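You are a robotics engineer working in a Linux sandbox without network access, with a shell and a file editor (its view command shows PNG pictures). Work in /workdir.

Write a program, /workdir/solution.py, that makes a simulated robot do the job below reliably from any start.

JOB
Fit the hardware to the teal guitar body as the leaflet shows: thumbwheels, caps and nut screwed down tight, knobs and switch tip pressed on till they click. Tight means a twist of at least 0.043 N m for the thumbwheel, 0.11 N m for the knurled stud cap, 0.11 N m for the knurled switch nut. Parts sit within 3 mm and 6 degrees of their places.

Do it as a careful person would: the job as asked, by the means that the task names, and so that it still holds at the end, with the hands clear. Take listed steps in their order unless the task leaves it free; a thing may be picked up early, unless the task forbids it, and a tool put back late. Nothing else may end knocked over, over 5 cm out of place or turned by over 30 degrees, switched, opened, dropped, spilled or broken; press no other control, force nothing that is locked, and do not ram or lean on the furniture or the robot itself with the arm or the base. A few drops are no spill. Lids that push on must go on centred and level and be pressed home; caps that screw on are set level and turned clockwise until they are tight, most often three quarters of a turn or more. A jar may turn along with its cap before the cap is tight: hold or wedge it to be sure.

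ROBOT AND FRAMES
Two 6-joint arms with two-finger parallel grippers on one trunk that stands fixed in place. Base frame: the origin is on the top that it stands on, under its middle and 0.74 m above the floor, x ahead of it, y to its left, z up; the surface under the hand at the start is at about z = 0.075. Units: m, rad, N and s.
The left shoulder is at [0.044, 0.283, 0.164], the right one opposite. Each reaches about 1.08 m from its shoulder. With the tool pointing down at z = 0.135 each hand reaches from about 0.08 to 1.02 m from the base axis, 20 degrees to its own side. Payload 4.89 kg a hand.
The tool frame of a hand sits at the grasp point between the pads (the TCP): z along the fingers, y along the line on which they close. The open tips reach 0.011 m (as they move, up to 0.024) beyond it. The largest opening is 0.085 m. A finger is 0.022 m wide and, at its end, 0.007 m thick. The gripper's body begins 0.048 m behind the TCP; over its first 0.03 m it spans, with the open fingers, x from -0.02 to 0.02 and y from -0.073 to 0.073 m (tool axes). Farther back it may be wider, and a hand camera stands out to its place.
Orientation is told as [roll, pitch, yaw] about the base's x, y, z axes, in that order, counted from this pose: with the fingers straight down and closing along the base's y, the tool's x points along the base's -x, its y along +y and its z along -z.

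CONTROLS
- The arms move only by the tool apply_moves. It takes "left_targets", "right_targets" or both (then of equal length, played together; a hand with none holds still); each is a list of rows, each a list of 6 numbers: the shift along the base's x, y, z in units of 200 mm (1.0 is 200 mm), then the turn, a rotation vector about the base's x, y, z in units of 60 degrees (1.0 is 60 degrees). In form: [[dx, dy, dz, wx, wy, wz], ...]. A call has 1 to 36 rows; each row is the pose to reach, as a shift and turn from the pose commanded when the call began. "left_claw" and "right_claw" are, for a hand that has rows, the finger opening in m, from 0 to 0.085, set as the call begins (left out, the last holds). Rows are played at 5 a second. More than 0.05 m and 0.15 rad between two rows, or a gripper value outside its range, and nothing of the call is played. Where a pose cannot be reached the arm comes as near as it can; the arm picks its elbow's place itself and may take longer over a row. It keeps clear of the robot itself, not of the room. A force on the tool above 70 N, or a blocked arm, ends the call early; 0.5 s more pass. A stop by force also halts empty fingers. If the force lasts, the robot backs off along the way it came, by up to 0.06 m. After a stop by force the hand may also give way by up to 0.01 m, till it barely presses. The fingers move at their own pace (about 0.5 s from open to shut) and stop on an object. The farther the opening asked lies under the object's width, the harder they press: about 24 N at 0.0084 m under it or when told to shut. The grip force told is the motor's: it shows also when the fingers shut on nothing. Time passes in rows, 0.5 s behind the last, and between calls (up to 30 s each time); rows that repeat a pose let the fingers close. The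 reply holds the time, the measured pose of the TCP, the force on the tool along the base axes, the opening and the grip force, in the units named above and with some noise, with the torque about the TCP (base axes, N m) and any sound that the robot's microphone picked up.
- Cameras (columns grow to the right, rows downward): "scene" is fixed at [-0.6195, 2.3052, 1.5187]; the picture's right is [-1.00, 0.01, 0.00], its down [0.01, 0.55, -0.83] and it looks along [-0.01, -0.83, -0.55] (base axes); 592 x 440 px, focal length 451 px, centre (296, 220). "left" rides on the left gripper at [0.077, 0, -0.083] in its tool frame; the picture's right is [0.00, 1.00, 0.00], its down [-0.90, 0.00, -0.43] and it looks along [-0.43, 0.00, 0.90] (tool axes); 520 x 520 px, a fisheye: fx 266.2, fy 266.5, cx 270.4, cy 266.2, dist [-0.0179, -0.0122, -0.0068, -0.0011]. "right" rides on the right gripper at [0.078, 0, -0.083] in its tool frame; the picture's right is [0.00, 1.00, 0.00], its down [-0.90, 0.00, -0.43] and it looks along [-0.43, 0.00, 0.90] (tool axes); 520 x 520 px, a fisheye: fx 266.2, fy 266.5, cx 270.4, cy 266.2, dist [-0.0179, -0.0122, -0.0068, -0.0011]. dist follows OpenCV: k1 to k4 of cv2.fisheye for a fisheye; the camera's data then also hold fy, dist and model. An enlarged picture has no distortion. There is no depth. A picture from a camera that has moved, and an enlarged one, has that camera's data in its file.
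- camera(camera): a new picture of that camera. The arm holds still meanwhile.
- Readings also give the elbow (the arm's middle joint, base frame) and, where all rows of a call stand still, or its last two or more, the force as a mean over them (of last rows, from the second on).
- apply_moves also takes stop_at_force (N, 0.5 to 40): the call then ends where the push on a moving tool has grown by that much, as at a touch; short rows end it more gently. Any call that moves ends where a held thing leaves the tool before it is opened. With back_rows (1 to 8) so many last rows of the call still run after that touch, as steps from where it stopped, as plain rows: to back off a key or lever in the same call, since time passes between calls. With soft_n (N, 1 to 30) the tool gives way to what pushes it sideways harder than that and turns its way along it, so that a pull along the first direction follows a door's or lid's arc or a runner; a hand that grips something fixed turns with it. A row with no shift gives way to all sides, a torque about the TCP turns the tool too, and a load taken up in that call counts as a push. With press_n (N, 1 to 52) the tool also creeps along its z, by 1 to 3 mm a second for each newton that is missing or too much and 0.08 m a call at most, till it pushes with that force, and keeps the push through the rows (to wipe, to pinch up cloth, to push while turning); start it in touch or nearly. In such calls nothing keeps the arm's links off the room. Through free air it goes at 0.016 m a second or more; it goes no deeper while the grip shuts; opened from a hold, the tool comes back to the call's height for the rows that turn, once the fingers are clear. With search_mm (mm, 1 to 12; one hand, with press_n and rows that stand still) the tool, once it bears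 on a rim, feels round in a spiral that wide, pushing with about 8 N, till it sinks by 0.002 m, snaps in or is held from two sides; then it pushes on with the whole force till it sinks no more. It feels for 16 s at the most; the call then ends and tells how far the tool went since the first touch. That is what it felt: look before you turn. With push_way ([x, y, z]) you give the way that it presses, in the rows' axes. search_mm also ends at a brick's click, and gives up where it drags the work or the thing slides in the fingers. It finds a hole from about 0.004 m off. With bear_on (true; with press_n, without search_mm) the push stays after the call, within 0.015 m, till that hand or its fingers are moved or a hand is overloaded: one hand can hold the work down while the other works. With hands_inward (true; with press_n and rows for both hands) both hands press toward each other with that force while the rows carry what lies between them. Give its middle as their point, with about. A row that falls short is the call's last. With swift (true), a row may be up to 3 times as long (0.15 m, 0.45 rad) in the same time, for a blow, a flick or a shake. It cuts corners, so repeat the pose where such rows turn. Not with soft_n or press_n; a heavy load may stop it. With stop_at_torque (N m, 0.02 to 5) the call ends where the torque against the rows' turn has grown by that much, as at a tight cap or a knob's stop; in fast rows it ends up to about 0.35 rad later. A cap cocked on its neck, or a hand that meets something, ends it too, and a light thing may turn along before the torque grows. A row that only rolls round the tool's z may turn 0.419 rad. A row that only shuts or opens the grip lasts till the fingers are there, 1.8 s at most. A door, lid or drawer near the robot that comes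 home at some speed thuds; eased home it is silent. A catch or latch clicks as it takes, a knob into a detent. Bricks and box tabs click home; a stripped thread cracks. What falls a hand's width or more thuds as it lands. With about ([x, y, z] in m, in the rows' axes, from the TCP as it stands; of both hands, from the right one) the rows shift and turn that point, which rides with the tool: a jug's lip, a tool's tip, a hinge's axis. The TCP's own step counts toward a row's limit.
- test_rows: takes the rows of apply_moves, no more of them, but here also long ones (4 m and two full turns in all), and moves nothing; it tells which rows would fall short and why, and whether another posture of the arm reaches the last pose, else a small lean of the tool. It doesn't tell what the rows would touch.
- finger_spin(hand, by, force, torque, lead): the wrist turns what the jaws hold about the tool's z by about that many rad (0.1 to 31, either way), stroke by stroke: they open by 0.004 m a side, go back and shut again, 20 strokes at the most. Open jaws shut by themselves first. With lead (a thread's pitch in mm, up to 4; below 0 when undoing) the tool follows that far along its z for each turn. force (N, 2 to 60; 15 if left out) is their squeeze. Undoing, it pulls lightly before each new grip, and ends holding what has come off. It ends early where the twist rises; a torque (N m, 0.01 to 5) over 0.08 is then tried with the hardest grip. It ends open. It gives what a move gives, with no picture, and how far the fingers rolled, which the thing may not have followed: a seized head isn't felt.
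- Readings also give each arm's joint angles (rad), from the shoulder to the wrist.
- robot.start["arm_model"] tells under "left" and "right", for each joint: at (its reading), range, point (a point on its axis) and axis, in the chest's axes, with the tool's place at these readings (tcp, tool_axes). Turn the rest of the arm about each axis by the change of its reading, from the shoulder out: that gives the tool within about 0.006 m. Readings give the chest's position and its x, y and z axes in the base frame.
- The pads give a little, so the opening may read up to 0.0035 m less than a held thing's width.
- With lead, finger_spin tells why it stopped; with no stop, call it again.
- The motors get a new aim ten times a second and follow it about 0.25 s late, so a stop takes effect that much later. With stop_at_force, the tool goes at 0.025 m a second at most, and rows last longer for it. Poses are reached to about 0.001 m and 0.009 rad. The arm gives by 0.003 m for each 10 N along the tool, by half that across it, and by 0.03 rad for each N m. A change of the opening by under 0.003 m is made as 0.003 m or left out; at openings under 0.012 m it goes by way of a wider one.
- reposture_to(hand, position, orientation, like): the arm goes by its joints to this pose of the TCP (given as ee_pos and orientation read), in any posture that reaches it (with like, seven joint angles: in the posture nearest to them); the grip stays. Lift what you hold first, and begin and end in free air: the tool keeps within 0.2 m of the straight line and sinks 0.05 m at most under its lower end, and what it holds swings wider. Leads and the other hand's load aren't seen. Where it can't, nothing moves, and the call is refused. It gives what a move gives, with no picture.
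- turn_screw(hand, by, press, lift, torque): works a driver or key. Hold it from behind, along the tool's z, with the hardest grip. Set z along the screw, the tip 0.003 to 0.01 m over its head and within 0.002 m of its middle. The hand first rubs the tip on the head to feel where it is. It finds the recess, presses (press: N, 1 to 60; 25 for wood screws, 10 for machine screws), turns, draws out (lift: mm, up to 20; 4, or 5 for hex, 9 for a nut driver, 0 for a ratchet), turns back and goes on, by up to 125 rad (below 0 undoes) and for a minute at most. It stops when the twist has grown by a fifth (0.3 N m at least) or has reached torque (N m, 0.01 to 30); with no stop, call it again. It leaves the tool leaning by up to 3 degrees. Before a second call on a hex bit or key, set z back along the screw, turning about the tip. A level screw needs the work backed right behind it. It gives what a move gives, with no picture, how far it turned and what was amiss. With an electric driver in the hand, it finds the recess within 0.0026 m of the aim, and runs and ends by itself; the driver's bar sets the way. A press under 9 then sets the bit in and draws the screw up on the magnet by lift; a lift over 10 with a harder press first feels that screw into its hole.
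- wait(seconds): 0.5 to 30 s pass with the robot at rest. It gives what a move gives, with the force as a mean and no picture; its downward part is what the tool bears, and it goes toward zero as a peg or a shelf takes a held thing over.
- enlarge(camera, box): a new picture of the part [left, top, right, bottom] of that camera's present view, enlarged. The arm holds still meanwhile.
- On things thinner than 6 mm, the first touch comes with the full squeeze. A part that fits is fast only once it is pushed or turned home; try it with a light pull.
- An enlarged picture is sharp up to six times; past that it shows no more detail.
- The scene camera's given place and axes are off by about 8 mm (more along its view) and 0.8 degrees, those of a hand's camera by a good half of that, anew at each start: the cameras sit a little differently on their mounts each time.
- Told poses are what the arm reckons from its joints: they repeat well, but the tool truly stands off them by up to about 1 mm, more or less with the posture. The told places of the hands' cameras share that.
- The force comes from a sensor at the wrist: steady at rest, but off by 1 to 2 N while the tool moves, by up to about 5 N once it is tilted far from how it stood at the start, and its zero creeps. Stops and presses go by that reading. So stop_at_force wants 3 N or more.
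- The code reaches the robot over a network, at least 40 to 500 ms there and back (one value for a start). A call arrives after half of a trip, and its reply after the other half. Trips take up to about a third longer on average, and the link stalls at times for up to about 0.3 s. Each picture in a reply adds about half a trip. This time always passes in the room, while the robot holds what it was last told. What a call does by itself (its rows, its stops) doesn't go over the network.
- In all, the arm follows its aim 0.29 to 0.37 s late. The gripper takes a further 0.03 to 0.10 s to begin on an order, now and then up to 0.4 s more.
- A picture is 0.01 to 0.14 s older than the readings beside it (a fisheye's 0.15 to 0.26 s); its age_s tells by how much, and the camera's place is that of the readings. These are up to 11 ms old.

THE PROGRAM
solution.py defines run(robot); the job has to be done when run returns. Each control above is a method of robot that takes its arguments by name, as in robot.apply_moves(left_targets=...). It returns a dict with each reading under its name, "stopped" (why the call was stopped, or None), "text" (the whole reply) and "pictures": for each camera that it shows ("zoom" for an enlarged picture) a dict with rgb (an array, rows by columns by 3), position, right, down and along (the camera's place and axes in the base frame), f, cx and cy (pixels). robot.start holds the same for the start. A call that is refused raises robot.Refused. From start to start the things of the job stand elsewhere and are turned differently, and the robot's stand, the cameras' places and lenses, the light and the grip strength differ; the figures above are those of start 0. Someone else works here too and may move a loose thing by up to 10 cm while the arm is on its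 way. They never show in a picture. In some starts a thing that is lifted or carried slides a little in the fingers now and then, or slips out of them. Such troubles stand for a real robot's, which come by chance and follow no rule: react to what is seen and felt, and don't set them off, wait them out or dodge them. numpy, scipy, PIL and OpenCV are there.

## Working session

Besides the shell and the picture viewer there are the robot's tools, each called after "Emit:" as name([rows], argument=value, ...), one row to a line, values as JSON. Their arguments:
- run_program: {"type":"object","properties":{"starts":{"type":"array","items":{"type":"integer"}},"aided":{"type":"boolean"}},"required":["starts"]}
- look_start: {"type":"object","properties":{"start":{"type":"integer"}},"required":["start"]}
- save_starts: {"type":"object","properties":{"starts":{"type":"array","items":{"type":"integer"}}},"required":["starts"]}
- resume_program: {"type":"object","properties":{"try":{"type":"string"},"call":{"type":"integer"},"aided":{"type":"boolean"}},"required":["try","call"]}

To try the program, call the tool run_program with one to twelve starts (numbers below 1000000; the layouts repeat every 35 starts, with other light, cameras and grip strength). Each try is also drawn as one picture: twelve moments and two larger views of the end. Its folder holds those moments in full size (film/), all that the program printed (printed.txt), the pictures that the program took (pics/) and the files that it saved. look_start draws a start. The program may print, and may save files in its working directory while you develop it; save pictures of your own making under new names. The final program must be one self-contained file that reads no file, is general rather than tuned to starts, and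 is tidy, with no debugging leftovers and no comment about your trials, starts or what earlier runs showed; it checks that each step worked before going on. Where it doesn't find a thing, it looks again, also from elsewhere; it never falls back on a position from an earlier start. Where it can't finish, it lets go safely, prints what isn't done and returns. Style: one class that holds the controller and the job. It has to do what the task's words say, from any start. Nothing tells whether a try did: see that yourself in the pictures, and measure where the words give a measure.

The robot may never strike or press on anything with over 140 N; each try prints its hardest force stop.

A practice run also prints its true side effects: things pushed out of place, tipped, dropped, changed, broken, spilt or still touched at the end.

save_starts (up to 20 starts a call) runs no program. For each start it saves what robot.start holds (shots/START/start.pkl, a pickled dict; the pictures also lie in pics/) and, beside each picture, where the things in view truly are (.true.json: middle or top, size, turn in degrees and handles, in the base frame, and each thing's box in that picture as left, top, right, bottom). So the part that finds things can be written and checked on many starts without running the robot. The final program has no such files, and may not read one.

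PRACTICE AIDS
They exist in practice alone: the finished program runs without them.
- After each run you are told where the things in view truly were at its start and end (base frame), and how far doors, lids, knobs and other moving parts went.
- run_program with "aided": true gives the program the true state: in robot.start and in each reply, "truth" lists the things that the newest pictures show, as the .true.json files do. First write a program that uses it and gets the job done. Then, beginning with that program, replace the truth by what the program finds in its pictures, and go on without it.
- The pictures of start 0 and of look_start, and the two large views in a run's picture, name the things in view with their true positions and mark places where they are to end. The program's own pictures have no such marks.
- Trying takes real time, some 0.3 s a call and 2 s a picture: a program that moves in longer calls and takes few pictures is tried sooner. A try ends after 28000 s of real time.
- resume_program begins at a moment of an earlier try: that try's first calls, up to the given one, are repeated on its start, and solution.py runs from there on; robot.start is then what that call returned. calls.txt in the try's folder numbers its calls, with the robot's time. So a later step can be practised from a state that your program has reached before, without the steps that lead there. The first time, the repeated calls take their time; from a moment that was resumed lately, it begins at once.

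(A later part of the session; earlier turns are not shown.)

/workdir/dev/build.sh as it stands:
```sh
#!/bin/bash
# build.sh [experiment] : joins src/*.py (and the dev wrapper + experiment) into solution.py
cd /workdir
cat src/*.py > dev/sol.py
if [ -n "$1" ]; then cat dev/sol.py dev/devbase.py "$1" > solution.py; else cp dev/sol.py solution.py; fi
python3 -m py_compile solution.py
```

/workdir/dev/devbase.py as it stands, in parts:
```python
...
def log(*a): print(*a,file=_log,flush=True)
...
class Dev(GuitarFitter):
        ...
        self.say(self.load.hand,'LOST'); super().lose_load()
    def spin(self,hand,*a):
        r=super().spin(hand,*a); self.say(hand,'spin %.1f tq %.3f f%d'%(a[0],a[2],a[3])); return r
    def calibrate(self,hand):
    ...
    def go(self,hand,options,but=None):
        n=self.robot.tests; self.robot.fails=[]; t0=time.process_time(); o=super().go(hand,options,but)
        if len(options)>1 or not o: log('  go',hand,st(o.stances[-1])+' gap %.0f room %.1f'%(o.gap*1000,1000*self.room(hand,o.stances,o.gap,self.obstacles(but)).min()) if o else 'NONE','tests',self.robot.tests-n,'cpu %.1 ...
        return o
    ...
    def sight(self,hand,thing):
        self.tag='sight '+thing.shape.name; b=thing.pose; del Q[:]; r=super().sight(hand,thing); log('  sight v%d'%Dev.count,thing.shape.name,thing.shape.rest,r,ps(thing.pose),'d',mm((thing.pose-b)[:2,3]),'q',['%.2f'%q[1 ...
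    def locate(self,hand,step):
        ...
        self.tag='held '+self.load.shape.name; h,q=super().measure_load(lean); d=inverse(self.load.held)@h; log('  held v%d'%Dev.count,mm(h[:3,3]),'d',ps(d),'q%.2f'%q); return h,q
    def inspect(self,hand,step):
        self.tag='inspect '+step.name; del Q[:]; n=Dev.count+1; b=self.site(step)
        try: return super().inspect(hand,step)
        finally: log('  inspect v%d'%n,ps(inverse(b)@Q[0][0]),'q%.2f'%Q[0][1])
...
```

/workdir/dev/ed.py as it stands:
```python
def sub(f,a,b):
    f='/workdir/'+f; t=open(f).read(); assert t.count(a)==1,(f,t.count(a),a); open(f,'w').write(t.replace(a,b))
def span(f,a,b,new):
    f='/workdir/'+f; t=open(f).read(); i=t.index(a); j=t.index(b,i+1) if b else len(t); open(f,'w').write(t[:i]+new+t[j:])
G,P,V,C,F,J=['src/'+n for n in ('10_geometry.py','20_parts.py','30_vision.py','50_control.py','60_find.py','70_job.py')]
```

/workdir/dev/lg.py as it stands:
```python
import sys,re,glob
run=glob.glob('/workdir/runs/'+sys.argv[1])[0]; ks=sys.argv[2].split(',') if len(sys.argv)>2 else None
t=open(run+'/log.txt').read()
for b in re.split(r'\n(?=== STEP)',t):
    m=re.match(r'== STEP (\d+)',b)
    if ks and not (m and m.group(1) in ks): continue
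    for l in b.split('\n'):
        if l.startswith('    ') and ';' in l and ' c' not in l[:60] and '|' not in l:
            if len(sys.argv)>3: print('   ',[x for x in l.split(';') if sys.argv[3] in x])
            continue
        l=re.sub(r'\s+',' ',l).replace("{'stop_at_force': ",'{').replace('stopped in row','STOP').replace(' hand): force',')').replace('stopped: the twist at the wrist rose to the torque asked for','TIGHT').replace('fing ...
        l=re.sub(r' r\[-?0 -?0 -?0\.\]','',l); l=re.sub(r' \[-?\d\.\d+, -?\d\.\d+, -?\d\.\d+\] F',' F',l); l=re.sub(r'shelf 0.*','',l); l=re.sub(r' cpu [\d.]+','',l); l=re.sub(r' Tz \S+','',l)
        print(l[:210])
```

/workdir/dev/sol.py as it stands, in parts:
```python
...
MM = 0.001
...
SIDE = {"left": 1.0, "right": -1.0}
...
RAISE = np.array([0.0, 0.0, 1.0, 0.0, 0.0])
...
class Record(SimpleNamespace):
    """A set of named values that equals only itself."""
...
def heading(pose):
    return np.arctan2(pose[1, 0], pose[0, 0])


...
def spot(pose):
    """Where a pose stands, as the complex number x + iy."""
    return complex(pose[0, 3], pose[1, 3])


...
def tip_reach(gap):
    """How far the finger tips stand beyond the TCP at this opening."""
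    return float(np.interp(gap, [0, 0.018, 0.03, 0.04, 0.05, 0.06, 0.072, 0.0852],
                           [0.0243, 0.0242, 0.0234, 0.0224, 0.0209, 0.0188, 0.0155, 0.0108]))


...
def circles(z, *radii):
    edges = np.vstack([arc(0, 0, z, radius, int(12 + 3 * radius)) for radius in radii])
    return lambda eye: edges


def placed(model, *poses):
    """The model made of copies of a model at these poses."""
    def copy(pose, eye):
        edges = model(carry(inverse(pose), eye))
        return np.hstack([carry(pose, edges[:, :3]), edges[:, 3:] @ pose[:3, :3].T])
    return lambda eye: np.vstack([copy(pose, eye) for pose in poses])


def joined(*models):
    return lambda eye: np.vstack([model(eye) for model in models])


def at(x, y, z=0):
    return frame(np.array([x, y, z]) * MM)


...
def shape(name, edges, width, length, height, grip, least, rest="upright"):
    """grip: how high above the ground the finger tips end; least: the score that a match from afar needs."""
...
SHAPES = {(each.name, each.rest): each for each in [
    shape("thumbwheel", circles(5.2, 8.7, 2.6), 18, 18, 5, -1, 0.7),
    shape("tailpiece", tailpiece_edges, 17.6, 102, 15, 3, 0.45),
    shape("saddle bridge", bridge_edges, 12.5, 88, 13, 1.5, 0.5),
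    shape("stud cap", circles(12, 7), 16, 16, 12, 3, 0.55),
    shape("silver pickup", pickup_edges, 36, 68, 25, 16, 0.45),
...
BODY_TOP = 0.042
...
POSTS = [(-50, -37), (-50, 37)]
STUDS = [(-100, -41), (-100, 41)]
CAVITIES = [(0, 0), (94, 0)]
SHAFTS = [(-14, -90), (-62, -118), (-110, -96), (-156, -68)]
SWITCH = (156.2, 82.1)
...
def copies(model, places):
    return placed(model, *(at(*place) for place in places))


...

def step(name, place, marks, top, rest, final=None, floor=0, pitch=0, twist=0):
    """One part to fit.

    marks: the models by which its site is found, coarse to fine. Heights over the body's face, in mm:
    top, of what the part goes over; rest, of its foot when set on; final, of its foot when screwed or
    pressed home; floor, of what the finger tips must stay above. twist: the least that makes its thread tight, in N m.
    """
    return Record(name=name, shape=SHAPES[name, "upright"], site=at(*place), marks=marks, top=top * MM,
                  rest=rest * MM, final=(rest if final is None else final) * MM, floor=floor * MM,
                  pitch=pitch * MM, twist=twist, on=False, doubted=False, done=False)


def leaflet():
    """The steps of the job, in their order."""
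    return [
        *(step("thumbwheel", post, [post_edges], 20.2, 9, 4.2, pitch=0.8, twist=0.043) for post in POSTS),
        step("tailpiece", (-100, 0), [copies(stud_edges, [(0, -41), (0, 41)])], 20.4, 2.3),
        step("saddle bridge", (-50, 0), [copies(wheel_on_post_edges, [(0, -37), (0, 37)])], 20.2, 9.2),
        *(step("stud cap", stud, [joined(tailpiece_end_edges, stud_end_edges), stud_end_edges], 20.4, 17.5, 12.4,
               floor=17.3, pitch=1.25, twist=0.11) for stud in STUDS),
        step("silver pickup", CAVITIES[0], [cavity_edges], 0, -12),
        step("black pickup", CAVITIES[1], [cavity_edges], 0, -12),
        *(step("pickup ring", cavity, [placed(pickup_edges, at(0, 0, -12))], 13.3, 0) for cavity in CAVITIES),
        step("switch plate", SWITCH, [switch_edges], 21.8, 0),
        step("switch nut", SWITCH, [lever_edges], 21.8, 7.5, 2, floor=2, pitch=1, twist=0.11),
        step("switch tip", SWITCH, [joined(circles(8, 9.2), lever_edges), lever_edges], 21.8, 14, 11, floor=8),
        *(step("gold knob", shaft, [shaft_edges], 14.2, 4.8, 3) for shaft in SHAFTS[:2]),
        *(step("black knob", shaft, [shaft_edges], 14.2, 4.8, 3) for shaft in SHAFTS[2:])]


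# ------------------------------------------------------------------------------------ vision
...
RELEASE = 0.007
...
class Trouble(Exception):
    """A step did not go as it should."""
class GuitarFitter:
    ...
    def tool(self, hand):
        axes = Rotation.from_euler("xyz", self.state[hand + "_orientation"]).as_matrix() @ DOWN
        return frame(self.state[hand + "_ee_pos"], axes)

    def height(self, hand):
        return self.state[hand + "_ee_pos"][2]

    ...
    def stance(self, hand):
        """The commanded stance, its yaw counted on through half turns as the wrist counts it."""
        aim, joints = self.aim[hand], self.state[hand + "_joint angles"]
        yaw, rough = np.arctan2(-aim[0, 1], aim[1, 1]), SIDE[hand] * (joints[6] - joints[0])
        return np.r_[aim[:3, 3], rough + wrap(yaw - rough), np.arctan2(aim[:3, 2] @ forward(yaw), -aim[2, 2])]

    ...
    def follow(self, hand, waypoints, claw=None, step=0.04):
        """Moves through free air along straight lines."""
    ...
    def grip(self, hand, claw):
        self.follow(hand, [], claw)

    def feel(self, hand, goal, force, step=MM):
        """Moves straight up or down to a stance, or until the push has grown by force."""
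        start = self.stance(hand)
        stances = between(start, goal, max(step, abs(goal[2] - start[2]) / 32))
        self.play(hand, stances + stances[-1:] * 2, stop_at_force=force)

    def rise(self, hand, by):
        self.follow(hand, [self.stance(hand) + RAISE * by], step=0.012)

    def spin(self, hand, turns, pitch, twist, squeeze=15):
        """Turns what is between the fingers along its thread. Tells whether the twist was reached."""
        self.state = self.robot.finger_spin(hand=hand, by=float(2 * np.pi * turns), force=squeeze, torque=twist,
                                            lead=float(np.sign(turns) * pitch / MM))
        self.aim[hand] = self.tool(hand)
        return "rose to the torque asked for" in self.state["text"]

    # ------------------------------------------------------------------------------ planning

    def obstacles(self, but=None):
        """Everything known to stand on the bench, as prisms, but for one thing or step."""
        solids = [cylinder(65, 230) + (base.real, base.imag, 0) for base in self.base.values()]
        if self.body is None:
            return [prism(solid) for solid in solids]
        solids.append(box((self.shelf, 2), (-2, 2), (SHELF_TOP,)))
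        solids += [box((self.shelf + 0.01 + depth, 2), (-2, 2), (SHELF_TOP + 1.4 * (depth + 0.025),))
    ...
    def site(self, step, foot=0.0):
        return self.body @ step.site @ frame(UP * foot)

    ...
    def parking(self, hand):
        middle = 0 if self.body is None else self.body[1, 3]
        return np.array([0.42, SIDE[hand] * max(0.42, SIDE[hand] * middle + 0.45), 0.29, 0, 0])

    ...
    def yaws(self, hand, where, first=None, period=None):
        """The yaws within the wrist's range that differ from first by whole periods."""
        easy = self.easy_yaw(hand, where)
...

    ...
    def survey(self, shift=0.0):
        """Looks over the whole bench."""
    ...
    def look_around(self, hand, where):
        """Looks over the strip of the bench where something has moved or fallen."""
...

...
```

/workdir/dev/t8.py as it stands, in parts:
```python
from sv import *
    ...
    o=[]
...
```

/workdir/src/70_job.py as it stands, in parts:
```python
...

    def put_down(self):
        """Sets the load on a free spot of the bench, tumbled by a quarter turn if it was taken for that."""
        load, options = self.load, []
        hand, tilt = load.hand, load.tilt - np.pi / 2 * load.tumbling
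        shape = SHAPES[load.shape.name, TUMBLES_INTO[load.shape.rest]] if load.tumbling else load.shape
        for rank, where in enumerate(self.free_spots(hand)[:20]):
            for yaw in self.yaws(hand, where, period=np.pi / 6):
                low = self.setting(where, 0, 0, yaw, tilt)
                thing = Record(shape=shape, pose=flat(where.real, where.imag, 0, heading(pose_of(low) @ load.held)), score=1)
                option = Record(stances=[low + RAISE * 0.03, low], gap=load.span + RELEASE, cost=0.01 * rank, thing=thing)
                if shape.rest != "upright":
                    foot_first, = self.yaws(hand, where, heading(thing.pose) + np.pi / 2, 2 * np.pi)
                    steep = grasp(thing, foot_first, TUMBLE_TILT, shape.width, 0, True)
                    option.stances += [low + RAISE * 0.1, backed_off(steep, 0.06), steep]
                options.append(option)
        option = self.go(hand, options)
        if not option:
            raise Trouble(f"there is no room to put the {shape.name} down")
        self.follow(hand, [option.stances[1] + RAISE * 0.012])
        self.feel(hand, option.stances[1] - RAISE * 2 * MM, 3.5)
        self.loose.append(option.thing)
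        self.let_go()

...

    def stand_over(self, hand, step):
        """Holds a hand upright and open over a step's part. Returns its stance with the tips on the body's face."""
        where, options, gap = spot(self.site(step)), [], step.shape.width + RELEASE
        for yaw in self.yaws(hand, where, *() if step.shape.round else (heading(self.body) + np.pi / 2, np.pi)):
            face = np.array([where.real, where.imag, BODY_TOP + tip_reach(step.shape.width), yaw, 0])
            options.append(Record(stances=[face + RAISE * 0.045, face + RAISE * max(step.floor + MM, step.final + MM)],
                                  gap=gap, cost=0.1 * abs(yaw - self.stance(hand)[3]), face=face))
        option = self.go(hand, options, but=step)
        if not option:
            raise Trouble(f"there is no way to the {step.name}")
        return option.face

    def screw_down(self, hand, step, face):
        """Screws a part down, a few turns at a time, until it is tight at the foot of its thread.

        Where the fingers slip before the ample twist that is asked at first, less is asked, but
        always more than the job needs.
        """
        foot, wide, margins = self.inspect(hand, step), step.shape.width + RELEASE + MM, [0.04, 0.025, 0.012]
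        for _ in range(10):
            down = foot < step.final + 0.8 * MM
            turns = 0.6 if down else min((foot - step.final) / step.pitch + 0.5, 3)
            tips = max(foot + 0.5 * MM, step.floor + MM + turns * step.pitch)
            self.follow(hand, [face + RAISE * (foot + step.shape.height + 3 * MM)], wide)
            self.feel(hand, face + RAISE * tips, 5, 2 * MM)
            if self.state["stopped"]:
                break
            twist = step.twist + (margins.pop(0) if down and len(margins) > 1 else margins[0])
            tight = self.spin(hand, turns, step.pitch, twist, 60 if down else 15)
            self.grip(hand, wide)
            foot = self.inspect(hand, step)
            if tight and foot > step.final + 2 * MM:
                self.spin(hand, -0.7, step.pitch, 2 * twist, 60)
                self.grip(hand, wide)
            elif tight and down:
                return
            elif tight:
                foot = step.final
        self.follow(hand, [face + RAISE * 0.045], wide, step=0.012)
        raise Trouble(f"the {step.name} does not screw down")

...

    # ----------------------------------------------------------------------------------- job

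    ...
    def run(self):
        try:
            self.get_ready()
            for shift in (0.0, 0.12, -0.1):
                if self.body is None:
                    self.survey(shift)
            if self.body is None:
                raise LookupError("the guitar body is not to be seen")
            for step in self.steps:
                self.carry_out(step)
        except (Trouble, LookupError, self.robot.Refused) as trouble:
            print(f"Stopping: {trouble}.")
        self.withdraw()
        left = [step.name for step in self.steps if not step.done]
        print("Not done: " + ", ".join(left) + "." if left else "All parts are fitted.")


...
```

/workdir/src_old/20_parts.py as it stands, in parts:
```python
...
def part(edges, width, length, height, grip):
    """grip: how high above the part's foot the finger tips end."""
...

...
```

```bash
cd /workdir && for s in 0 1; do python3 dev/lg.py 014_start$s 4,5 | grep -E "spin|inspect|STOP|==|>>>" | cut -c1-170 | head -34; done; grep -h "spin" runs/017_start*/log.txt | tail -3 | cut -c1-600; grep -h -A3 "goal" runs/017_start16/log.txt | grep -E "26\}|38\}|search" | cut -c1-420 | head -8
```

```text
== STEP 4 stud cap call 204 t634
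 {4} goal [407.5 164.7 83.9] c223 t666 [407.6 165. 86.] F [-0.7, 0.8, 0.4] gap 15.6 | STOP 9 (right)
 inspect v54 [-0.2 0.1 17.4] q1.00
 spin 3.0 c233 t742 [408. 165.6 85.6] F [-0.1, -0.1, 0.1] gap 24.8 | rolled: 18.326 strokes: 7
 inspect v55 [0 -0.4 14.5] q1.00
 spin 2.2 c239 t801 [407.9 165.3 85.3] F [-0.4, -0.5, -0.5] gap 24.8 | rolled: 7.348 strokes: 6 TIGHT
 inspect v56 [-0.1 -0.1 12.8] q1.00
 spin 0.1 c242 t810 [408. 164.9 85.3] F [0.0, 0.3, -0.2] gap 24.8 | rolled: 0.628 strokes: 1
 spin 1.0 c245 t846 [407.4 165.2 84.9] F [-0.7, 0.6, 0.0] gap 24.8 | rolled: 4.625 strokes: 4 TIGHT
 inspect v57 [0.4 -0.3 12.6] q1.00
 spin 0.1 c248 t855 [407.1 164.8 84.8] F [-0.5, 0.2, 0.3] gap 25.2 | rolled: 0.628 strokes: 1
 spin 1.0 c251 t914 [406.8 165.1 84.4] F [-0.5, 0.0, 0.0] gap 24.8 | rolled: 6.283 strokes: 7
 inspect v58 [-0.3 -0.5 12.7] q1.00
 spin 1.0 c256 t950 [406.8 164.8 84.9] F [-0.5, 0.2, 0.0] gap 24.8 | rolled: 4.171 strokes: 4 TIGHT
 inspect v59 [0.6 -0.2 12.4] q0.97
 spin 0.1 c259 t958 [406.7 164.7 84.9] F [0.1, -0.1, -0.3] gap 25.2 | rolled: 0.628 strokes: 1
 spin 1.0 c262 t995 [406.8 164.5 85.1] F [-0.6, 0.1, 0.7] gap 24.8 | rolled: 4.171 strokes: 4 TIGHT
 inspect v60 [1. -0.3 12.3] q0.85
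 spin 0.1 c265 t1004 [406.7 164.1 85.] F [-0.3, 0.1, 0.3] gap 24.8 | rolled: 0.628 strokes: 1
 spin 1.0 c268 t1024 [408.1 164.8 85.7] F [-0.1, -0.1, 0.5] gap 24.8 | rolled: 0.471 strokes: 2 TIGHT
 inspect v61 [0.5 -0.1 11.2] q0.94
 spin 0.1 c271 t1032 [408. 163.4 85.5] F [-0.6, 0.0, -0.5] gap 25.2 | rolled: 0.628 strokes: 1
 spin 1.0 c274 t1078 [405.8 164.2 85.] F [-0.3, -0.2, -0.2] gap 24.8 | rolled: 6.283 strokes: 6
 inspect v62 [-0.4 -0.8 10.7] q0.94
>>> Trying again: the stud cap does not screw down.
 inspect v63 [0 -0.2 10.2] q0.42
>>> Trying again: the stud cap is not on its site.
 {4} goal [401.2 164.1 84.7] c307 t1134 [400.3 163.8 93.8] F [0.9, 0.1, 0.1] gap 16.0 | STOP 3 (left)
>>> Trying again: the stud cap does not go onto its site.
 {4} goal [397.7 163.9 84.7] c316 t1162 [397.7 163.6 93.1] F [1.4, 0.7, 1.0] gap 16.0 | STOP 3 (left)
>>> Trying again: the stud cap does not go onto its site.
 {4} goal [398.2 164.5 84.7] c325 t1190 [399.1 165.1 92.4] F [0.5, -0.2, 1.0] gap 16.0 | STOP 3 (left)
>>> Trying again: the stud cap does not go onto its site.
 {3.5} goal [349.2 304.5 25.2] c332 t1220 [349. 304.1 25.4] F [0.5, 0.1, 0.9] gap 16.0 | STOP 14 (left)
    spin 3.0 tq 0.150 f15 c249 t602 [531.3 -90.8  68.7] [0.0, -0.011, -2.236] F [-1.4, 0.1, 0.0] Tz 0.0 gap 28.3 g0 | fingers rolled: 18.326 strokes: 7
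    spin 1.6 tq 0.150 f15 c255 t666 [530.8 -91.4  74.7] [0.002, -0.003, -0.491] F [-0.6, 0.9, 0.0] Tz -0.01 gap 13.2 g0 | fingers rolled: 10.297 strokes: 7
    spin 0.6 tq 0.150 f60 c260 t701 [530.7 -91.1  69.1] [0.0, 0.003, 0.674] F [-0.8, 0.9, -0.3] Tz 0.0 gap 28.3 g0 | fingers rolled: 2.635 strokes: 4 stopped: the twist at the wrist rose to the torque asked for
    {'press_n': 7, 'search_mm': 3, 'push_way': [0, 0, -1]} goal [531.4 109.4  91.7] c333 t678 [531.3 108.6  87.9] [0.007, -0.014, 0.653] F [0.2, 0.4, 0.5] Tz -0.04 gap 9.7 g40 | the right tool went since the first touch: [-0.0003, -0.0007, -0.0016] stopped in row 3 (right hand): it sank and bears again, or is held from two sides; the commanded pose is now the measured one
    {'press_n': 7, 'search_mm': 3, 'push_way': [0, 0, -1]} goal [531.1 109.   89.7] c342 t696 [532.  109.6  87.6] [0.0, 0.011, 0.653] F [0.6, 1.2, 0.9] Tz -0.03 gap 9.7 g39 | the right tool went since the first touch: [0.0006, 0.0004, -0.002] stopped in row 3 (right hand): it sank and bears again, or is held from two sides; the commanded pose is now the measured one
    {'press_n': 7, 'search_mm': 3, 'push_way': [0, 0, -1]} goal [530.9 108.6  92. ] c382 t765 [531.2 108.8  88.4] [0.01, -0.007, 0.654] F [-0.2, 1.5, 1.2] Tz -0.04 gap 9.7 g39 | the right tool went since the first touch: [0.0004, -0.0001, -0.001] stopped in row 3 (right hand): it sank and bears again, or is held from two sides; the commanded pose is now the measured one
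    {'press_n': 7, 'search_mm': 3, 'push_way': [0, 0, -1]} goal [530.7 108.9  90.4] c391 t782 [531.3 108.6  88. ] [0.012, 0.002, 0.344] F [-0.1, 1.2, 1.1] Tz -0.03 gap 9.7 g40 | the right tool went since the first touch: [0.0002, -0.0007, -0.0016] stopped in row 3 (right hand): it sank and bears again, or is held from two sides; the commanded pose is now the measured one
    {'stop_at_force': 26} goal [359.8 279.6  72.1] c426 t845 [360.1 280.1  85.1] [-0.002, 0.003, 0.988] F [-0.6, 0.2, 1.6] Tz -0.02 gap 0.0 g30 | heard: snap stopped in row 28 (right hand): force
    {'press_n': 7, 'search_mm': 3, 'push_way': [0, 0, -1]} goal [331.5 328.5  84.3] c474 t938 [332.2 328.   74.4] [0.004, 0.011, -0.833] F [-1.2, 0.1, 0.8] Tz -0.03 gap 24.3 g40 | the right tool went since the first touch: [0.0005, -0.0013, -0.0097] stopped in row 3 (right hand): it sank and bears again, or is held from two sides; the commanded pose is now the measured one
    {'stop_at_force': 26} goal [332.2 327.7  72.1] c493 t957 [332.5 328.2  85.1] [0.002, -0.003, -0.833] F [-0.6, 0.3, 1.3] Tz -0.02 gap 0.0 g30 | heard: snap stopped in row 29 (right hand): force
    {'press_n': 7, 'search_mm': 3, 'push_way': [0, 0, -1]} goal [354.3 375.7  83.7] c518 t997 [354.6 375.   74. ] [0.016, -0.003, -0.517] F [-0.5, 0.1, 1.8] Tz -0.02 gap 24.8 g40 | the right tool went since the first touch: [0.0, -0.0015, -0.0097] stopped in row 3 (right hand): it sank and bears again, or is held from two sides; the commanded pose is now the measured one
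```

```bash
cd /workdir/dev && python3 - <<'E'
from ed import *
sub(P,'''def step(name, place, marks, top, rest, final=None, floor=0, pitch=0, twist=0):''','''def step(name, place, marks, top, rest, final=None, floor=0, straddle=0, pitch=0, twist=0):''')
span(P,'    marks: the models by which','def leaflet','''    marks: the models by which its site is found, coarse to fine. Heights over the body's face, in mm:
    top, of what the part goes over; rest, of its foot when set on; final, of its foot when screwed or
    pressed home; floor, of what the finger tips must stay above. straddle: the opening with which
    the tips can touch its top. twist: the least that makes its thread tight, in N m.
    """
    return Record(name=name, shape=SHAPES[name, "upright"], site=at(*place), marks=marks, top=top * MM,
                  rest=rest * MM, final=(rest if final is None else final) * MM, floor=floor * MM,
                  straddle=straddle * MM, pitch=pitch * MM, twist=twist, on=False, doubted=False, done=False)


''')
span(P,'def leaflet',None,'''def leaflet():
    """The steps of the job, in their order."""
    return [
        *(step("thumbwheel", post, [post_edges], 20.2, 9, 4.2, straddle=13, pitch=0.8, twist=0.043) for post in POSTS),
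        step("tailpiece", (-100, 0), [copies(stud_edges, [(0, -41), (0, 41)])], 20.4, 2.3),
        step("saddle bridge", (-50, 0), [copies(wheel_on_post_edges, [(0, -37), (0, 37)])], 20.2, 9.2),
        *(step("stud cap", stud, [joined(tailpiece_end_edges, stud_end_edges), stud_end_edges], 20.4, 17.5, 12.4,
               floor=17.3, pitch=1.25, twist=0.11) for stud in STUDS),
        step("silver pickup", CAVITIES[0], [cavity_edges], 0, -12),
        step("black pickup", CAVITIES[1], [cavity_edges], 0, -12),
        *(step("pickup ring", cavity, [placed(pickup_edges, at(0, 0, -12))], 13.3, 0, straddle=42)
          for cavity in CAVITIES),
        step("switch plate", SWITCH, [switch_edges], 21.8, 0, straddle=22),
        step("switch nut", SWITCH, [lever_edges], 21.8, 8.5, 2, floor=2, straddle=15, pitch=1, twist=0.11),
        step("switch tip", SWITCH, [joined(circles(8, 9.2), lever_edges), lever_edges], 21.8, 17.8, 16, floor=8),
        *(step("gold knob", shaft, [shaft_edges], 14.2, 4.8, 3) for shaft in SHAFTS[:2]),
        *(step("black knob", shaft, [shaft_edges], 14.2, 4.8, 3) for shaft in SHAFTS[2:])]
''')
span(F,'\n    def inspect(self',None,'')
span(C,'    def spin(self','    # ------------------------------------------------------------------------------ planning','''    def spin(self, hand, turns, twist, squeeze):
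        """Turns what is between the fingers, which keep their height. Tells whether the twist was reached."""
        self.state = self.robot.finger_spin(hand=hand, by=float(2 * np.pi * turns), force=squeeze, torque=twist,
                                            lead=float(np.sign(turns)) * 0.02)
        self.aim[hand] = self.tool(hand)
        return "rose to the torque asked for" in self.state["text"]

''')
sub(C,'''        return np.array([0.42, SIDE[hand] * max(0.42, SIDE[hand] * middle + 0.45), 0.29, 0, 0])''',
'''        out = max(0.42, SIDE[hand] * middle + 0.45)
        return np.array([0.42 - 0.4 * (out - 0.42), SIDE[hand] * out, 0.29, 0, 0])''')
span(J,'    def stand_over','    # ----------------------------------------------------------------------------------- job','''    def stand_over(self, hand, step):
        """Holds a hand upright and open over a step's part. Returns its stance with the tips on the body's face."""
        where, options, gap = spot(self.site(step)), [], step.shape.width + RELEASE
        for yaw in self.yaws(hand, where, *() if step.shape.round else (heading(self.body) + np.pi / 2, np.pi)):
            face = np.array([where.real, where.imag, BODY_TOP + tip_reach(step.shape.width), yaw, 0])
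            options.append(Record(stances=[face + RAISE * 0.045, face + RAISE * (step.rest + step.shape.height)],
                                  gap=gap, cost=0.1 * abs(yaw - self.stance(hand)[3]), face=face))
        option = self.go(hand, options, but=step)
        if not option:
            raise Trouble(f"there is no way to the {step.name}")
        return option.face

    def gauge(self, hand, step, face, force=4):
        """Pushes on the top of a step's part with the finger tips. Returns the height of its foot, as felt."""
        top = face + RAISE * (step.shape.height + tip_reach(step.straddle) - tip_reach(step.shape.width))
        now, over = self.stance(hand), top + RAISE * (step.top + 4 * MM)
        self.follow(hand, [np.r_[now[:2], over[2], now[3:]]], step=0.012)
        self.follow(hand, [over], step.straddle)
        self.feel(hand, top + RAISE * (step.final - 3 * MM - 0.4 * MM * force), force, 0.8 * MM)
        foot = self.height(hand) - top[2]
        self.follow(hand, [over], step=0.012)
        return foot

    def inspect(self, hand, step, face):
        """Feels that a step's part is on its site, no higher than where it rests. Returns the height of its foot.

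        If it is not, the body is measured anew; the second time in a row, the part has to be fetched again.
        """
        foot = self.gauge(hand, step, face)
        if step.final - 2.5 * MM < foot < step.rest + 2 * MM:
            step.doubted = False
            return foot
        step.on, step.doubted = not step.doubted, not step.doubted
        self.look_around(hand, spot(self.site(step)))
        if not step.on and foot > step.rest:
            self.loose.append(Record(shape=step.shape, pose=self.site(step, foot), score=1))
        raise Trouble(f"the {step.name} does not sit on its site")

    def screw_down(self, hand, step, face, foot):
        """Screws a part down until it is tight at the foot of its thread, and then tries that once more.

        Where the fingers slip before the ample twist that is asked at first, less is asked, but
        always more than the job needs.
        """
        wide, low, shares = step.shape.width + RELEASE + MM, face + RAISE * (step.floor + 1.2 * MM), [1, 0.7, 0.4]
        hardest = 60 if step.twist > 0.08 else 15
        for _ in range(9):
            down = foot < step.final + 0.8 * MM
            twist = step.twist + shares[0] * (0.2 * step.twist + 0.01)
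            self.grip(hand, wide)
            self.feel(hand, low, 5, 2 * MM)
            if self.height(hand) > low[2] + 2 * MM:
                break
            if self.state["stopped"]:
                self.rise(hand, MM)
            tight = self.spin(hand, 0.7 if down else min((foot - step.final) / step.pitch + 1, 4.9), twist, 15)
            if tight:
                self.follow(hand, [np.r_[face[:2], self.stance(hand)[2:]]], wide)
                tight = self.spin(hand, 0.4, twist, hardest)
            self.grip(hand, wide)
            foot = self.inspect(hand, step, face)
            if tight and foot < step.final + 1.5 * MM:
                return
            if tight:
                self.grip(hand, wide)
                self.feel(hand, low, 5, 2 * MM)
                self.spin(hand, -1, 2 * twist, hardest)
                self.grip(hand, wide)
                foot = self.inspect(hand, step, face)
            elif down and len(shares) > 1:
                shares.pop(0)
        self.rise(hand, 0.03)
        raise Trouble(f"the {step.name} does not screw down")

    def press_home(self, hand, step, face):
        """Presses on a part with the shut finger tips until it clicks, or is found to be home already."""
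        for force in (26, 38):
            self.gauge(hand, step, face, force)
            if self.clicked:
                return
        if self.inspect(hand, step, face) > (step.rest + step.final) / 2:
            raise Trouble(f"the {step.name} does not click home")

    def make_fast(self, step):
        """Checks that a part sits on its site, and screws or presses it home if it needs that."""
        hand = self.working or "right"
        face = self.stand_over(hand, step)
        foot = self.inspect(hand, step, face)
        if step.pitch:
            self.screw_down(hand, step, face, foot)
        elif step.final < step.rest:
            self.press_home(hand, step, face)

''')
span(J,'            for shift in (0.0, 0.12, -0.1):','            if self.body is None:\n                raise','''            for shift in (0.0, 0.12, -0.1):
                if len(self.loose) < len(self.steps):
                    self.survey(shift)
''')
D='dev/devbase.py'
sub(D,"'spin %.1f tq %.3f f%d'%(a[0],a[2],a[3])","'spin %.1f tq %.3f f%d'%a")
span(D,'    def inspect(self','    def put_down','''    def gauge(self,hand,step,face,force=4):
        r=super().gauge(hand,step,face,force); log('  gauge %s %dN foot %.1f'%(step.name,force,r*1000),'clicked' if self.clicked else ''); return r
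''')
sub(D,"['%.2f'%q[1] for q in Q]); return r","['%.2f'%q[1] for q in Q]); return r")
E
cd .. && dev/build.sh dev/none.py && sed -n '/def run(self)/,$p' src/70_job.py
```

```text
    def run(self):
        try:
            self.get_ready()
            for shift in (0.0, 0.12, -0.1):
                if len(self.loose) < len(self.steps):
                    self.survey(shift)
            if self.body is None:
                raise LookupError("the guitar body is not to be seen")
            for step in self.steps:
                self.carry_out(step)
        except (Trouble, LookupError, self.robot.Refused) as trouble:
            print(f"Stopping: {trouble}.")
        self.withdraw()
        left = [step.name for step in self.steps if not step.done]
        print("Not done: " + ", ".join(left) + "." if left else "All parts are fitted.")


def run(robot):
    GuitarFitter(robot).run()
```

Emit:
run_program(starts=[1,7,14,4])

```text
start 1: the program ran to its end; ended at 2529 s after 903 calls; force stops 0; side effects: none; picture: runs/018_start1/film.png
truly, at the start (base frame, m): black pickup middle [0.521, 0.33, 0.013], turned -61.0 degrees; pickup ring middle [0.352, 0.455, 0.004], turned -137.0 degrees; silver pickup middle [0.4, 0.335, 0.013], turned 132.0 degrees; pickup ring middle [0.161, 0.076, 0.004], turned 88.0 degrees; saddle bridge middle [0.243, 0.358, 0.007], turned 155.0 degrees; tailpiece middle [0.558, 0.519, 0.008], turned 11.0 degrees; round switch plate middle [0.49, -0.248, 0.018], turned -92.0 degrees; thumbwheel middle [0.55, -0.249, 0.02], turned -92.0 degrees; knurled stud cap middle [0.19, -0.098, 0.006], turned 93.0 degrees; thumbwheel middle [0.548, -0.309, 0.02], turned -92.0 degrees; knurled stud cap middle [0.319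, -0.204, 0.006], turned 89.0 degrees; knurled switch nut middle [0.488, -0.308, 0.02], turned -92.0 degrees; switch tip middle [0.403, -0.367, 0.005], turned 36.0 degrees; gold control knob middle [0.137, -0.212, 0.008], turned -38.0 degrees; gold control knob middle [0.187, -0.044, 0.008], turned -162.0 degrees; black control knob middle [0.248, -0.104, 0.008], turned 21.0 degrees
truly, at the end (base frame, m): black pickup middle [0.444, -0.032, 0.043], turned -90.0 degrees; pickup ring middle [0.444, -0.032, 0.046], turned -90.0 degrees; silver pickup middle [0.445, 0.062, 0.043], turned 90.0 degrees; pickup ring middle [0.445, 0.061, 0.046], turned 90.0 degrees; saddle bridge middle [0.445, 0.112, 0.058], turned 90.0 degrees; tailpiece middle [0.445, 0.161, 0.052], turned -90.0 degrees; round switch plate middle [0.526, -0.094, 0.043], turned 44.0 degrees; thumbwheel middle [0.408, 0.112, 0.049], turned 9.0 degrees; knurled stud cap middle [0.486, 0.162, 0.061], turned 69.0 degrees; thumbwheel middle [0.482, 0.112, 0.049], turned -45.0 degrees; knurled stud cap middle [0.404, 0.162, 0.061], turned 104.0 degrees; knurled switch nut middle [0.526, -0.094, 0.047], turned -90.0 degrees; switch tip middle [0.526, -0.094, 0.062], turned -139.0 degrees; gold control knob middle [0.137, -0.212, 0.008], turned -38.0 degrees; gold control knob middle [0.187, -0.044, 0.008], turned -162.0 degrees; black control knob middle [0.248, -0.104, 0.008], turned 21.0 degrees
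Trying again: the saddle bridge has to be taken anew.
Trying again: the black pickup has to be taken anew.
Trying again: the pickup ring slipped out of the fingers.
Trying again: the site of the switch tip is not where it was.
Trying again: the switch tip does not go onto its site.
Trying again: the right arm did not get where it was sent.
Trying again: the switch tip does not sit on its site.
Trying again: the switch tip does not sit on its site.
Stopping: no switch tip is to be seen.
Not done: switch tip, gold knob, gold knob, black knob, black knob.

start 7: the program ran to its end; ended at 1317 s after 3992 calls; force stops 0; side effects: none; picture: runs/018_start7/film.png
truly, at the start (base frame, m): black pickup middle [0.383, 0.471, 0.013], turned -167.0 degrees; pickup ring middle [0.363, 0.328, 0.004], turned 3.0 degrees; silver pickup middle [0.563, 0.339, 0.013], turned -89.0 degrees; pickup ring middle [0.466, 0.334, 0.004], turned 2.0 degrees; saddle bridge middle [0.526, 0.453, 0.007], turned 53.0 degrees; tailpiece middle [0.169, 0.39, 0.008], turned -173.0 degrees; round switch plate middle [0.51, -0.235, 0.018], turned -90.0 degrees; thumbwheel middle [0.57, -0.235, 0.02], turned -90.0 degrees; knurled stud cap middle [0.196, -0.017, 0.006], turned 148.0 degrees; thumbwheel middle [0.57, -0.295, 0.02], turned -90.0 degrees; knurled stud cap middle [0.344, -0.21, 0.006], turned -74.0 degrees; knurled switch nut middle [0.51, -0.295, 0.02], turned -90.0 degrees; switch tip middle [0.431, -0.216, 0.005], turned -99.0 degrees; gold control knob middle [0.319, -0.331, 0.008], turned -128.0 degrees; gold control knob middle [0.383, -0.362, 0.008], turned -22.0 degrees; black control knob middle [0.243, -0.078, 0.008], turned -154.0 degrees
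truly, at the end (base frame, m): black pickup middle [0.383, 0.471, 0.013], turned -167.0 degrees; pickup ring middle [0.363, 0.328, 0.004], turned 3.0 degrees; silver pickup middle [0.563, 0.339, 0.013], turned -89.0 degrees; pickup ring middle [0.466, 0.334, 0.004], turned 2.0 degrees; saddle bridge middle [0.526, 0.453, 0.007], turned 53.0 degrees; tailpiece middle [0.169, 0.39, 0.008], turned -173.0 degrees; round switch plate middle [0.51, -0.235, 0.018], turned -90.0 degrees; thumbwheel middle [0.486, 0.115, 0.05], turned 83.0 degrees; knurled stud cap middle [0.196, -0.017, 0.006], turned 148.0 degrees; thumbwheel middle [0.412, 0.115, 0.049], turned 162.0 degrees; knurled stud cap middle [0.344, -0.21, 0.006], turned -74.0 degrees; knurled switch nut middle [0.51, -0.295, 0.02], turned -90.0 degrees; switch tip middle [0.431, -0.216, 0.005], turned -99.0 degrees; gold control knob middle [0.319, -0.331, 0.008], turned -128.0 degrees; gold control knob middle [0.383, -0.362, 0.008], turned -22.0 degrees; black control knob middle [0.243, -0.078, 0.008], turned -154.0 degrees
Trying again: there is no way to take the tailpiece.
Trying again: there is no way to take the tailpiece.
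Trying again: there is no way to take the tailpiece.
Trying again: there is no way to take the tailpiece.
Trying again: there is no way to take the tailpiece.
Trying again: there is no way to take the tailpiece.
Trying again: there is no way to take the tailpiece.
Trying again: there is no way to take the tailpiece.
Trying again: there is no way to take the tailpiece.
Trying again: there is no way to take the tailpiece.
Trying again: there is no way to take the tailpiece.
Trying again: there is no way to take the tailpiece.
Stopping: the tailpiece could not be fitted.
Not done: tailpiece, saddle bridge, stud cap, stud cap, silver pickup, black pickup, pickup ring, pickup ring, switch plate, switch nut, switch tip, gold knob, gold knob, black knob, black knob.

start 14: the program ran to its end; ended at 2297 s after 847 calls; force stops 0; side effects: none; picture: runs/018_start14/film.png
truly, at the start (base frame, m): black pickup middle [0.475, 0.313, 0.013], turned -114.0 degrees; pickup ring middle [0.459, 0.495, 0.004], turned -37.0 degrees; silver pickup middle [0.571, 0.481, 0.013], turned 176.0 degrees; pickup ring middle [0.52, 0.389, 0.004], turned 102.0 degrees; saddle bridge middle [0.218, 0.33, 0.007], turned 3.0 degrees; tailpiece middle [0.298, 0.459, 0.008], turned 20.0 degrees; round switch plate middle [0.523, -0.229, 0.018], turned -86.0 degrees; thumbwheel middle [0.583, -0.224, 0.02], turned -86.0 degrees; knurled stud cap middle [0.171, -0.097, 0.006], turned 135.0 degrees; thumbwheel middle [0.587, -0.284, 0.02], turned -86.0 degrees; knurled stud cap middle [0.59, -0.357, 0.006], turned 87.0 degrees; knurled switch nut middle [0.528, -0.289, 0.02], turned -86.0 degrees; switch tip middle [0.366, -0.237, 0.005], turned 11.0 degrees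; gold control knob middle [0.17, -0.198, 0.008], turned -158.0 degrees; gold control knob middle [0.402, -0.289, 0.008], turned 101.0 degrees; black control knob middle [0.221, -0.364, 0.008], turned 174.0 degrees
truly, at the end (base frame, m): black pickup middle [0.448, -0.03, 0.043], turned -90.0 degrees; pickup ring middle [0.447, 0.065, 0.046], turned -90.0 degrees; silver pickup middle [0.447, 0.065, 0.043], turned 90.0 degrees; pickup ring middle [0.448, -0.03, 0.046], turned 90.0 degrees; saddle bridge middle [0.447, 0.114, 0.058], turned 91.0 degrees; tailpiece middle [0.447, 0.163, 0.052], turned 90.0 degrees; round switch plate middle [0.531, -0.09, 0.043], turned -143.0 degrees; thumbwheel middle [0.484, 0.115, 0.049], turned -43.0 degrees; knurled stud cap middle [0.488, 0.165, 0.061], turned 107.0 degrees; thumbwheel middle [0.41, 0.114, 0.049], turned -37.0 degrees; knurled stud cap middle [0.406, 0.164, 0.061], turned 28.0 degrees; knurled switch nut middle [0.531, -0.091, 0.047], turned -73.0 degrees; switch tip middle [0.531, -0.091, 0.062], turned -114.0 degrees; gold control knob middle [0.17, -0.198, 0.008], turned -158.0 degrees; gold control knob middle [0.402, -0.289, 0.008], turned 101.0 degrees; black control knob middle [0.221, -0.364, 0.008], turned 174.0 degrees
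Trying again: the tailpiece has to be taken anew.
Trying again: the right arm did not get where it was sent.
Trying again: the switch tip does not sit on its site.
Trying again: the switch tip does not sit on its site.
Stopping: no switch tip is to be seen.
Not done: switch tip, gold knob, gold knob, black knob, black knob.

start 4: the program ran to its end; ended at 2058 s after 834 calls; force stops 0; side effects: none; picture: runs/018_start4/film.png
truly, at the start (base frame, m): black pickup middle [0.569, 0.324, 0.013], turned -95.0 degrees; pickup ring middle [0.406, 0.325, 0.004], turned -101.0 degrees; silver pickup middle [0.504, 0.429, 0.013], turned 152.0 degrees; pickup ring middle [0.28, 0.395, 0.004], turned 12.0 degrees; saddle bridge middle [0.43, 0.491, 0.007], turned 19.0 degrees; tailpiece middle [0.181, 0.334, 0.008], turned -20.0 degrees; round switch plate middle [0.441, -0.261, 0.018], turned -68.0 degrees; thumbwheel middle [0.497, -0.239, 0.02], turned -68.0 degrees; knurled stud cap middle [0.254, -0.173, 0.006], turned -70.0 degrees; thumbwheel middle [0.52, -0.294, 0.02], turned -68.0 degrees; knurled stud cap middle [0.173, -0.03, 0.006], turned 104.0 degrees; knurled switch nut middle [0.464, -0.317, 0.02], turned -68.0 degrees; switch tip middle [0.233, -0.218, 0.005], turned 163.0 degrees; gold control knob middle [0.278, -0.333, 0.008], turned -130.0 degrees; gold control knob middle [0.135, -0.182, 0.008], turned -2.0 degrees; black control knob middle [0.591, -0.343, 0.008], turned 7.0 degrees
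truly, at the end (base frame, m): black pickup middle [0.447, -0.029, 0.043], turned -90.0 degrees; pickup ring middle [0.447, -0.029, 0.046], turned -89.0 degrees; silver pickup middle [0.447, 0.065, 0.043], turned 90.0 degrees; pickup ring middle [0.447, 0.065, 0.046], turned 90.0 degrees; saddle bridge middle [0.447, 0.115, 0.058], turned -90.0 degrees; tailpiece middle [0.446, 0.164, 0.052], turned 90.0 degrees; round switch plate middle [0.529, -0.092, 0.043], turned -3.0 degrees; thumbwheel middle [0.484, 0.114, 0.049], turned -24.0 degrees; knurled stud cap middle [0.406, 0.164, 0.061], turned -58.0 degrees; thumbwheel middle [0.41, 0.114, 0.049], turned -19.0 degrees; knurled stud cap middle [0.488, 0.164, 0.061], turned 82.0 degrees; knurled switch nut middle [0.529, -0.092, 0.047], turned -58.0 degrees; switch tip middle [0.529, -0.092, 0.062], turned -149.0 degrees; gold control knob middle [0.278, -0.333, 0.008], turned -130.0 degrees; gold control knob middle [0.135, -0.182, 0.008], turned -2.0 degrees; black control knob middle [0.591, -0.343, 0.008], turned 7.0 degrees
Trying again: the right arm did not get where it was sent.
Trying again: the switch tip does not sit on its site.
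Trying again: the switch tip does not sit on its site.
Stopping: no switch tip is to be seen.
Not done: switch tip, gold knob, gold knob, black knob, black knob.
```

```bash
cd /workdir; python3 dev/lg.py 018_start4 12 tip | cut -c1-200 | tail -32;  python3 dev/lg.py 018_start7 2 | cut -c1-260 | head -8; for s in 1 4 14; do grep -hE "spin|gauge|==" runs/018_start$s/log.txt | sed -E 's/ +/ /g; s/ c[0-9]+ t/ t/; s/\[.*\] F/F/; s/stopped: the twist.*/TIGHT/; s/fingers //' | awk '/==/{printf "\n%s %s %s:", $3,$4,$5; next} /gauge/{printf " G%s",$NF; next} {match($0,/rolled: [0-9.]+ strokes: [0-9]+/); split(substr($0,RSTART,RLENGTH),a," "); printf " [%s %s r%s s%s%s]",$2,$4,a[2],a[4],(/TIGHT/?" T":"")}'; done
```

```text
 shut goal [529.3 -91.8 107.1] c657 t1817 [529.6 -91.9 107.1] F [0.5, 0.2, 0.6] gap 0.0 g34 | 
 {4} goal [529.3 -91.8 92.7] c658 t1820 [530.1 -91.8 98.2] F [0.4, -0.1, 0.9] gap 0.0 g32 | STOP 15 (right)
 gauge switch tip 4N foot 16.9 
 shut goal [529.3 -91.8 107.1] c661 t1824 [529.6 -91.8 106.7] F [0.6, 0.1, -0.6] gap 0.0 g34 | 
 {26} goal [529.3 -91.8 83.9] c662 t1831 [530 -91.5 92.9] F [-1.8, -0.3, 21.6] gap 0.0 g32 | heard: snap
>>> Trying again: the right arm did not get where it was sent.
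 go right [529.3 -91.8 99.] y0.38 t0.00 gap 17 room 13.6 tests 1 
 shut goal [529.3 -91.8 107.1] c668 t1839 [528.8 -91.5 107.3] F [0.5, -0.1, 0.3] gap 0.0 g34 | 
 {4} goal [529.3 -91.8 92.7] c669 t1844 [528.7 -91.4 93.4] F [0.5, 0.1, 1.0] gap 0.0 g34 | 
 gauge switch tip 4N foot 12.1 clicked
stock v92 
    []
>>> Trying again: the switch tip does not sit on its site.
 go right [529.3 -91.8 99.] y0.38 t0.00 gap 17 room 13.6 tests 1 
 shut goal [529.3 -91.8 107.1] c683 t1861 [528.8 -91.5 107.1] F [0.9, 0.2, 0.9] gap 0.0 g30 | 
 {4} goal [529.3 -91.8 92.7] c684 t1866 [529. -91.5 93.3] F [0.8, 0.3, 0.9] gap 0.0 g29 | 
 gauge switch tip 4N foot 12.0 clicked
stock v94 
    []
>>> Trying again: the switch tip does not sit on its site.
body True [446.8 64.4 40.9] r[0.2 0.1 -89.8] q0.69
stock v104 
    []
body True [447.1 64.1 42.1] r[0.1 0.1 -90.] q0.76
stock v114 
    []
body True [446.6 65.3 42.3] r[0.1 0.1 -89.9] q0.68
stock v124 
    []
>>> Stopping: no switch tip is to be seen.
>>> Not done: switch tip, gold knob, gold knob, black knob, black knob.

== STEP 2 tailpiece call 173 t729
 go left NONE tests 109 ["left hand would fall short: row 5, 6 (row 5: the arm would meet the robot's body; short by 0.056 m and 0.0 rad; no clear posture reaches the last pose from here)"]
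 go left NONE tests 54 ["left hand would fall short: row 5, 6 (row 5: the arm would meet the robot's body; short by 0.056 m and 0.0 rad; no clear posture reaches the last pose from here)"]
 go right NONE tests 156 ['right hand would fall short: row 3, 4, 5, 6 (row 3: the arm would meet the other arm; short by 0.162 m and 0.349 rad; no clear posture reaches the last pose from here)']
>>> Trying again: there is no way to take the tailpiece.
 go left NONE tests 108 ["left hand would fall short: row 5, 6 (row 5: the arm would meet the robot's body; short by 0.056 m and 0.0 rad; no clear posture reaches the last pose from here)"]
 go left NONE tests 54 ["left hand would fall short: row 5, 6 (row 5: the arm would meet the robot's body; short by 0.056 m and 0.0 rad; no clear posture reaches the last pose from here)"]
 go right NONE tests 156 ['right hand would fall short: row 3, 4, 5, 6 (row 3: the arm would meet the other arm; short by 0.179 m and 0.367 rad; no clear posture reaches the last pose from here)']

0 thumbwheel call: G8.6 [4.9 0.062 r12.165 s10] G7.2 [4.7 0.062 r11.519 s9] G5.7 [2.8 0.062 r8.098 s9 T] [0.4 0.062 r1.658 s3 T] G4.5
1 thumbwheel call: G8.7 [4.9 0.062 r10.297 s8 T] [0.4 0.062 r1.815 s4 T] G7.1 [-1.0 0.123 r s] G7.8 [4.9 0.062 r9.913 s7 T] [0.4 0.062 r0.506 s2 T] G6.7 [-1.0 0.123 r s] G7.5 [4.9 0.062 r10.42 s9] G6.0 [3.2 0.062 r14.085 s9 T] [0.4 0.062 r0.017 s2 T] G4.5
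2 tailpiece call: G1.7
3 saddle bridge: G8.5
4 stud cap: G16.8 [4.5 0.142 r11.868 s8] G14.8 [2.9 0.142 r12.392 s7 T] [0.4 0.142 r0.0 s2 T] G12.7
5 stud cap: G17.1 [4.8 0.142 r18.326 s7] G14.0 [2.3 0.142 r6.999 s5 T] [0.4 0.142 r0.0 s2 T] G12.9
6 silver pickup: G-12.1
7 black pickup: G-12.2
8 pickup ring: G0.4
9 pickup ring: G0.4
10 switch plate: G0.3
11 switch nut: G8.5 [4.9 0.142 r14.835 s7] G6.0 [4.9 0.142 r8.552 s9] G4.3 [3.3 0.142 r12.392 s7 T] [0.4 0.142 r0.0 s2 T] G2.2
12 switch tip: G18.1 Gclicked Gclicked
0 thumbwheel call: G8.2 [4.9 0.062 r17.034 s8] G5.8 [3.0 0.062 r18.326 s7] G4.0 [0.7 0.062 r1.815 s3 T] [0.4 0.062 r0.017 s2 T] G3.7
1 thumbwheel call: G7.8 [4.9 0.062 r11.484 s6 T] [0.4 0.062 r2.513 s4] G6.3 [3.6 0.062 r18.326 s7] G4.1 [0.7 0.062 r3.595 s4 T] [0.4 0.062 r0.017 s2 T] G3.8
2 tailpiece call: G1.4
3 saddle bridge: G8.7
4 stud cap: G16.2 [4.0 0.142 r18.326 s7] G13.1 [0.7 0.142 r4.398 s3] G12.3 [0.7 0.132 r1.815 s3 T] [0.4 0.132 r0.0 s2 T] G12.0
5 stud cap: G16.1 [4.0 0.142 r16.336 s8] G13.3 [1.7 0.142 r7.976 s5 T] [0.4 0.142 r0.017 s2 T] G12.0
6 silver pickup: G-12.4
7 black pickup: G-12.3
8 pickup ring: G0.2
9 pickup ring: G0.1
10 switch plate: G-0.3
11 switch nut: G7.9 [4.9 0.142 r15.237 s9] G5.3 [4.3 0.142 r18.326 s7] G2.1 [0.7 0.142 r1.92 s3 T] [0.4 0.142 r0.0 s2 T] G1.6
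12 switch tip: G16.9 Gclicked Gclicked
0 thumbwheel call: G8.1 [4.9 0.062 r13.352 s8] G6.5 [3.8 0.062 r18.361 s8] G4.3 [0.7 0.062 r3.473 s4 T] [0.4 0.062 r0.017 s2 T] G4.0
1 thumbwheel call: G8.0 [4.9 0.062 r17.907 s8] G6.3 [3.6 0.062 r6.353 s5 T] [0.4 0.062 r2.513 s4] G5.0 [0.7 0.062 r4.398 s3] G4.5 [0.7 0.056 r4.398 s3] G4.0 [0.7 0.050 r1.396 s3 T] [0.4 0.050 r0.017 s2 T] G3.8
2 tailpiece call: G1.7
3 saddle bridge: G8.3
4 stud cap: G16.1 [4.0 0.142 r17.907 s8] G13.6 [2.0 0.142 r7.069 s5 T] [0.4 0.142 r0.017 s2 T] G12.4
5 stud cap: G16.2 [4.0 0.142 r18.326 s7] G13.1 [0.7 0.142 r4.398 s3] G12.6 [0.7 0.132 r2.653 s4 T] [0.4 0.132 r0.017 s2 T] G12.1
6 silver pickup: G-12.3
7 black pickup: G-12.4
8 pickup ring: G0.3
9 pickup ring: G0.1
10 switch plate: G-0.1
11 switch nut: G8.1 [4.9 0.142 r18.326 s7] G5.1 [4.1 0.142 r18.326 s7] G2.0 [0.7 0.142 r1.082 s3 T] [0.4 0.142 r0.017 s2 T] G1.7
12 switch tip: G17.3 Gclicked Gclicked
```

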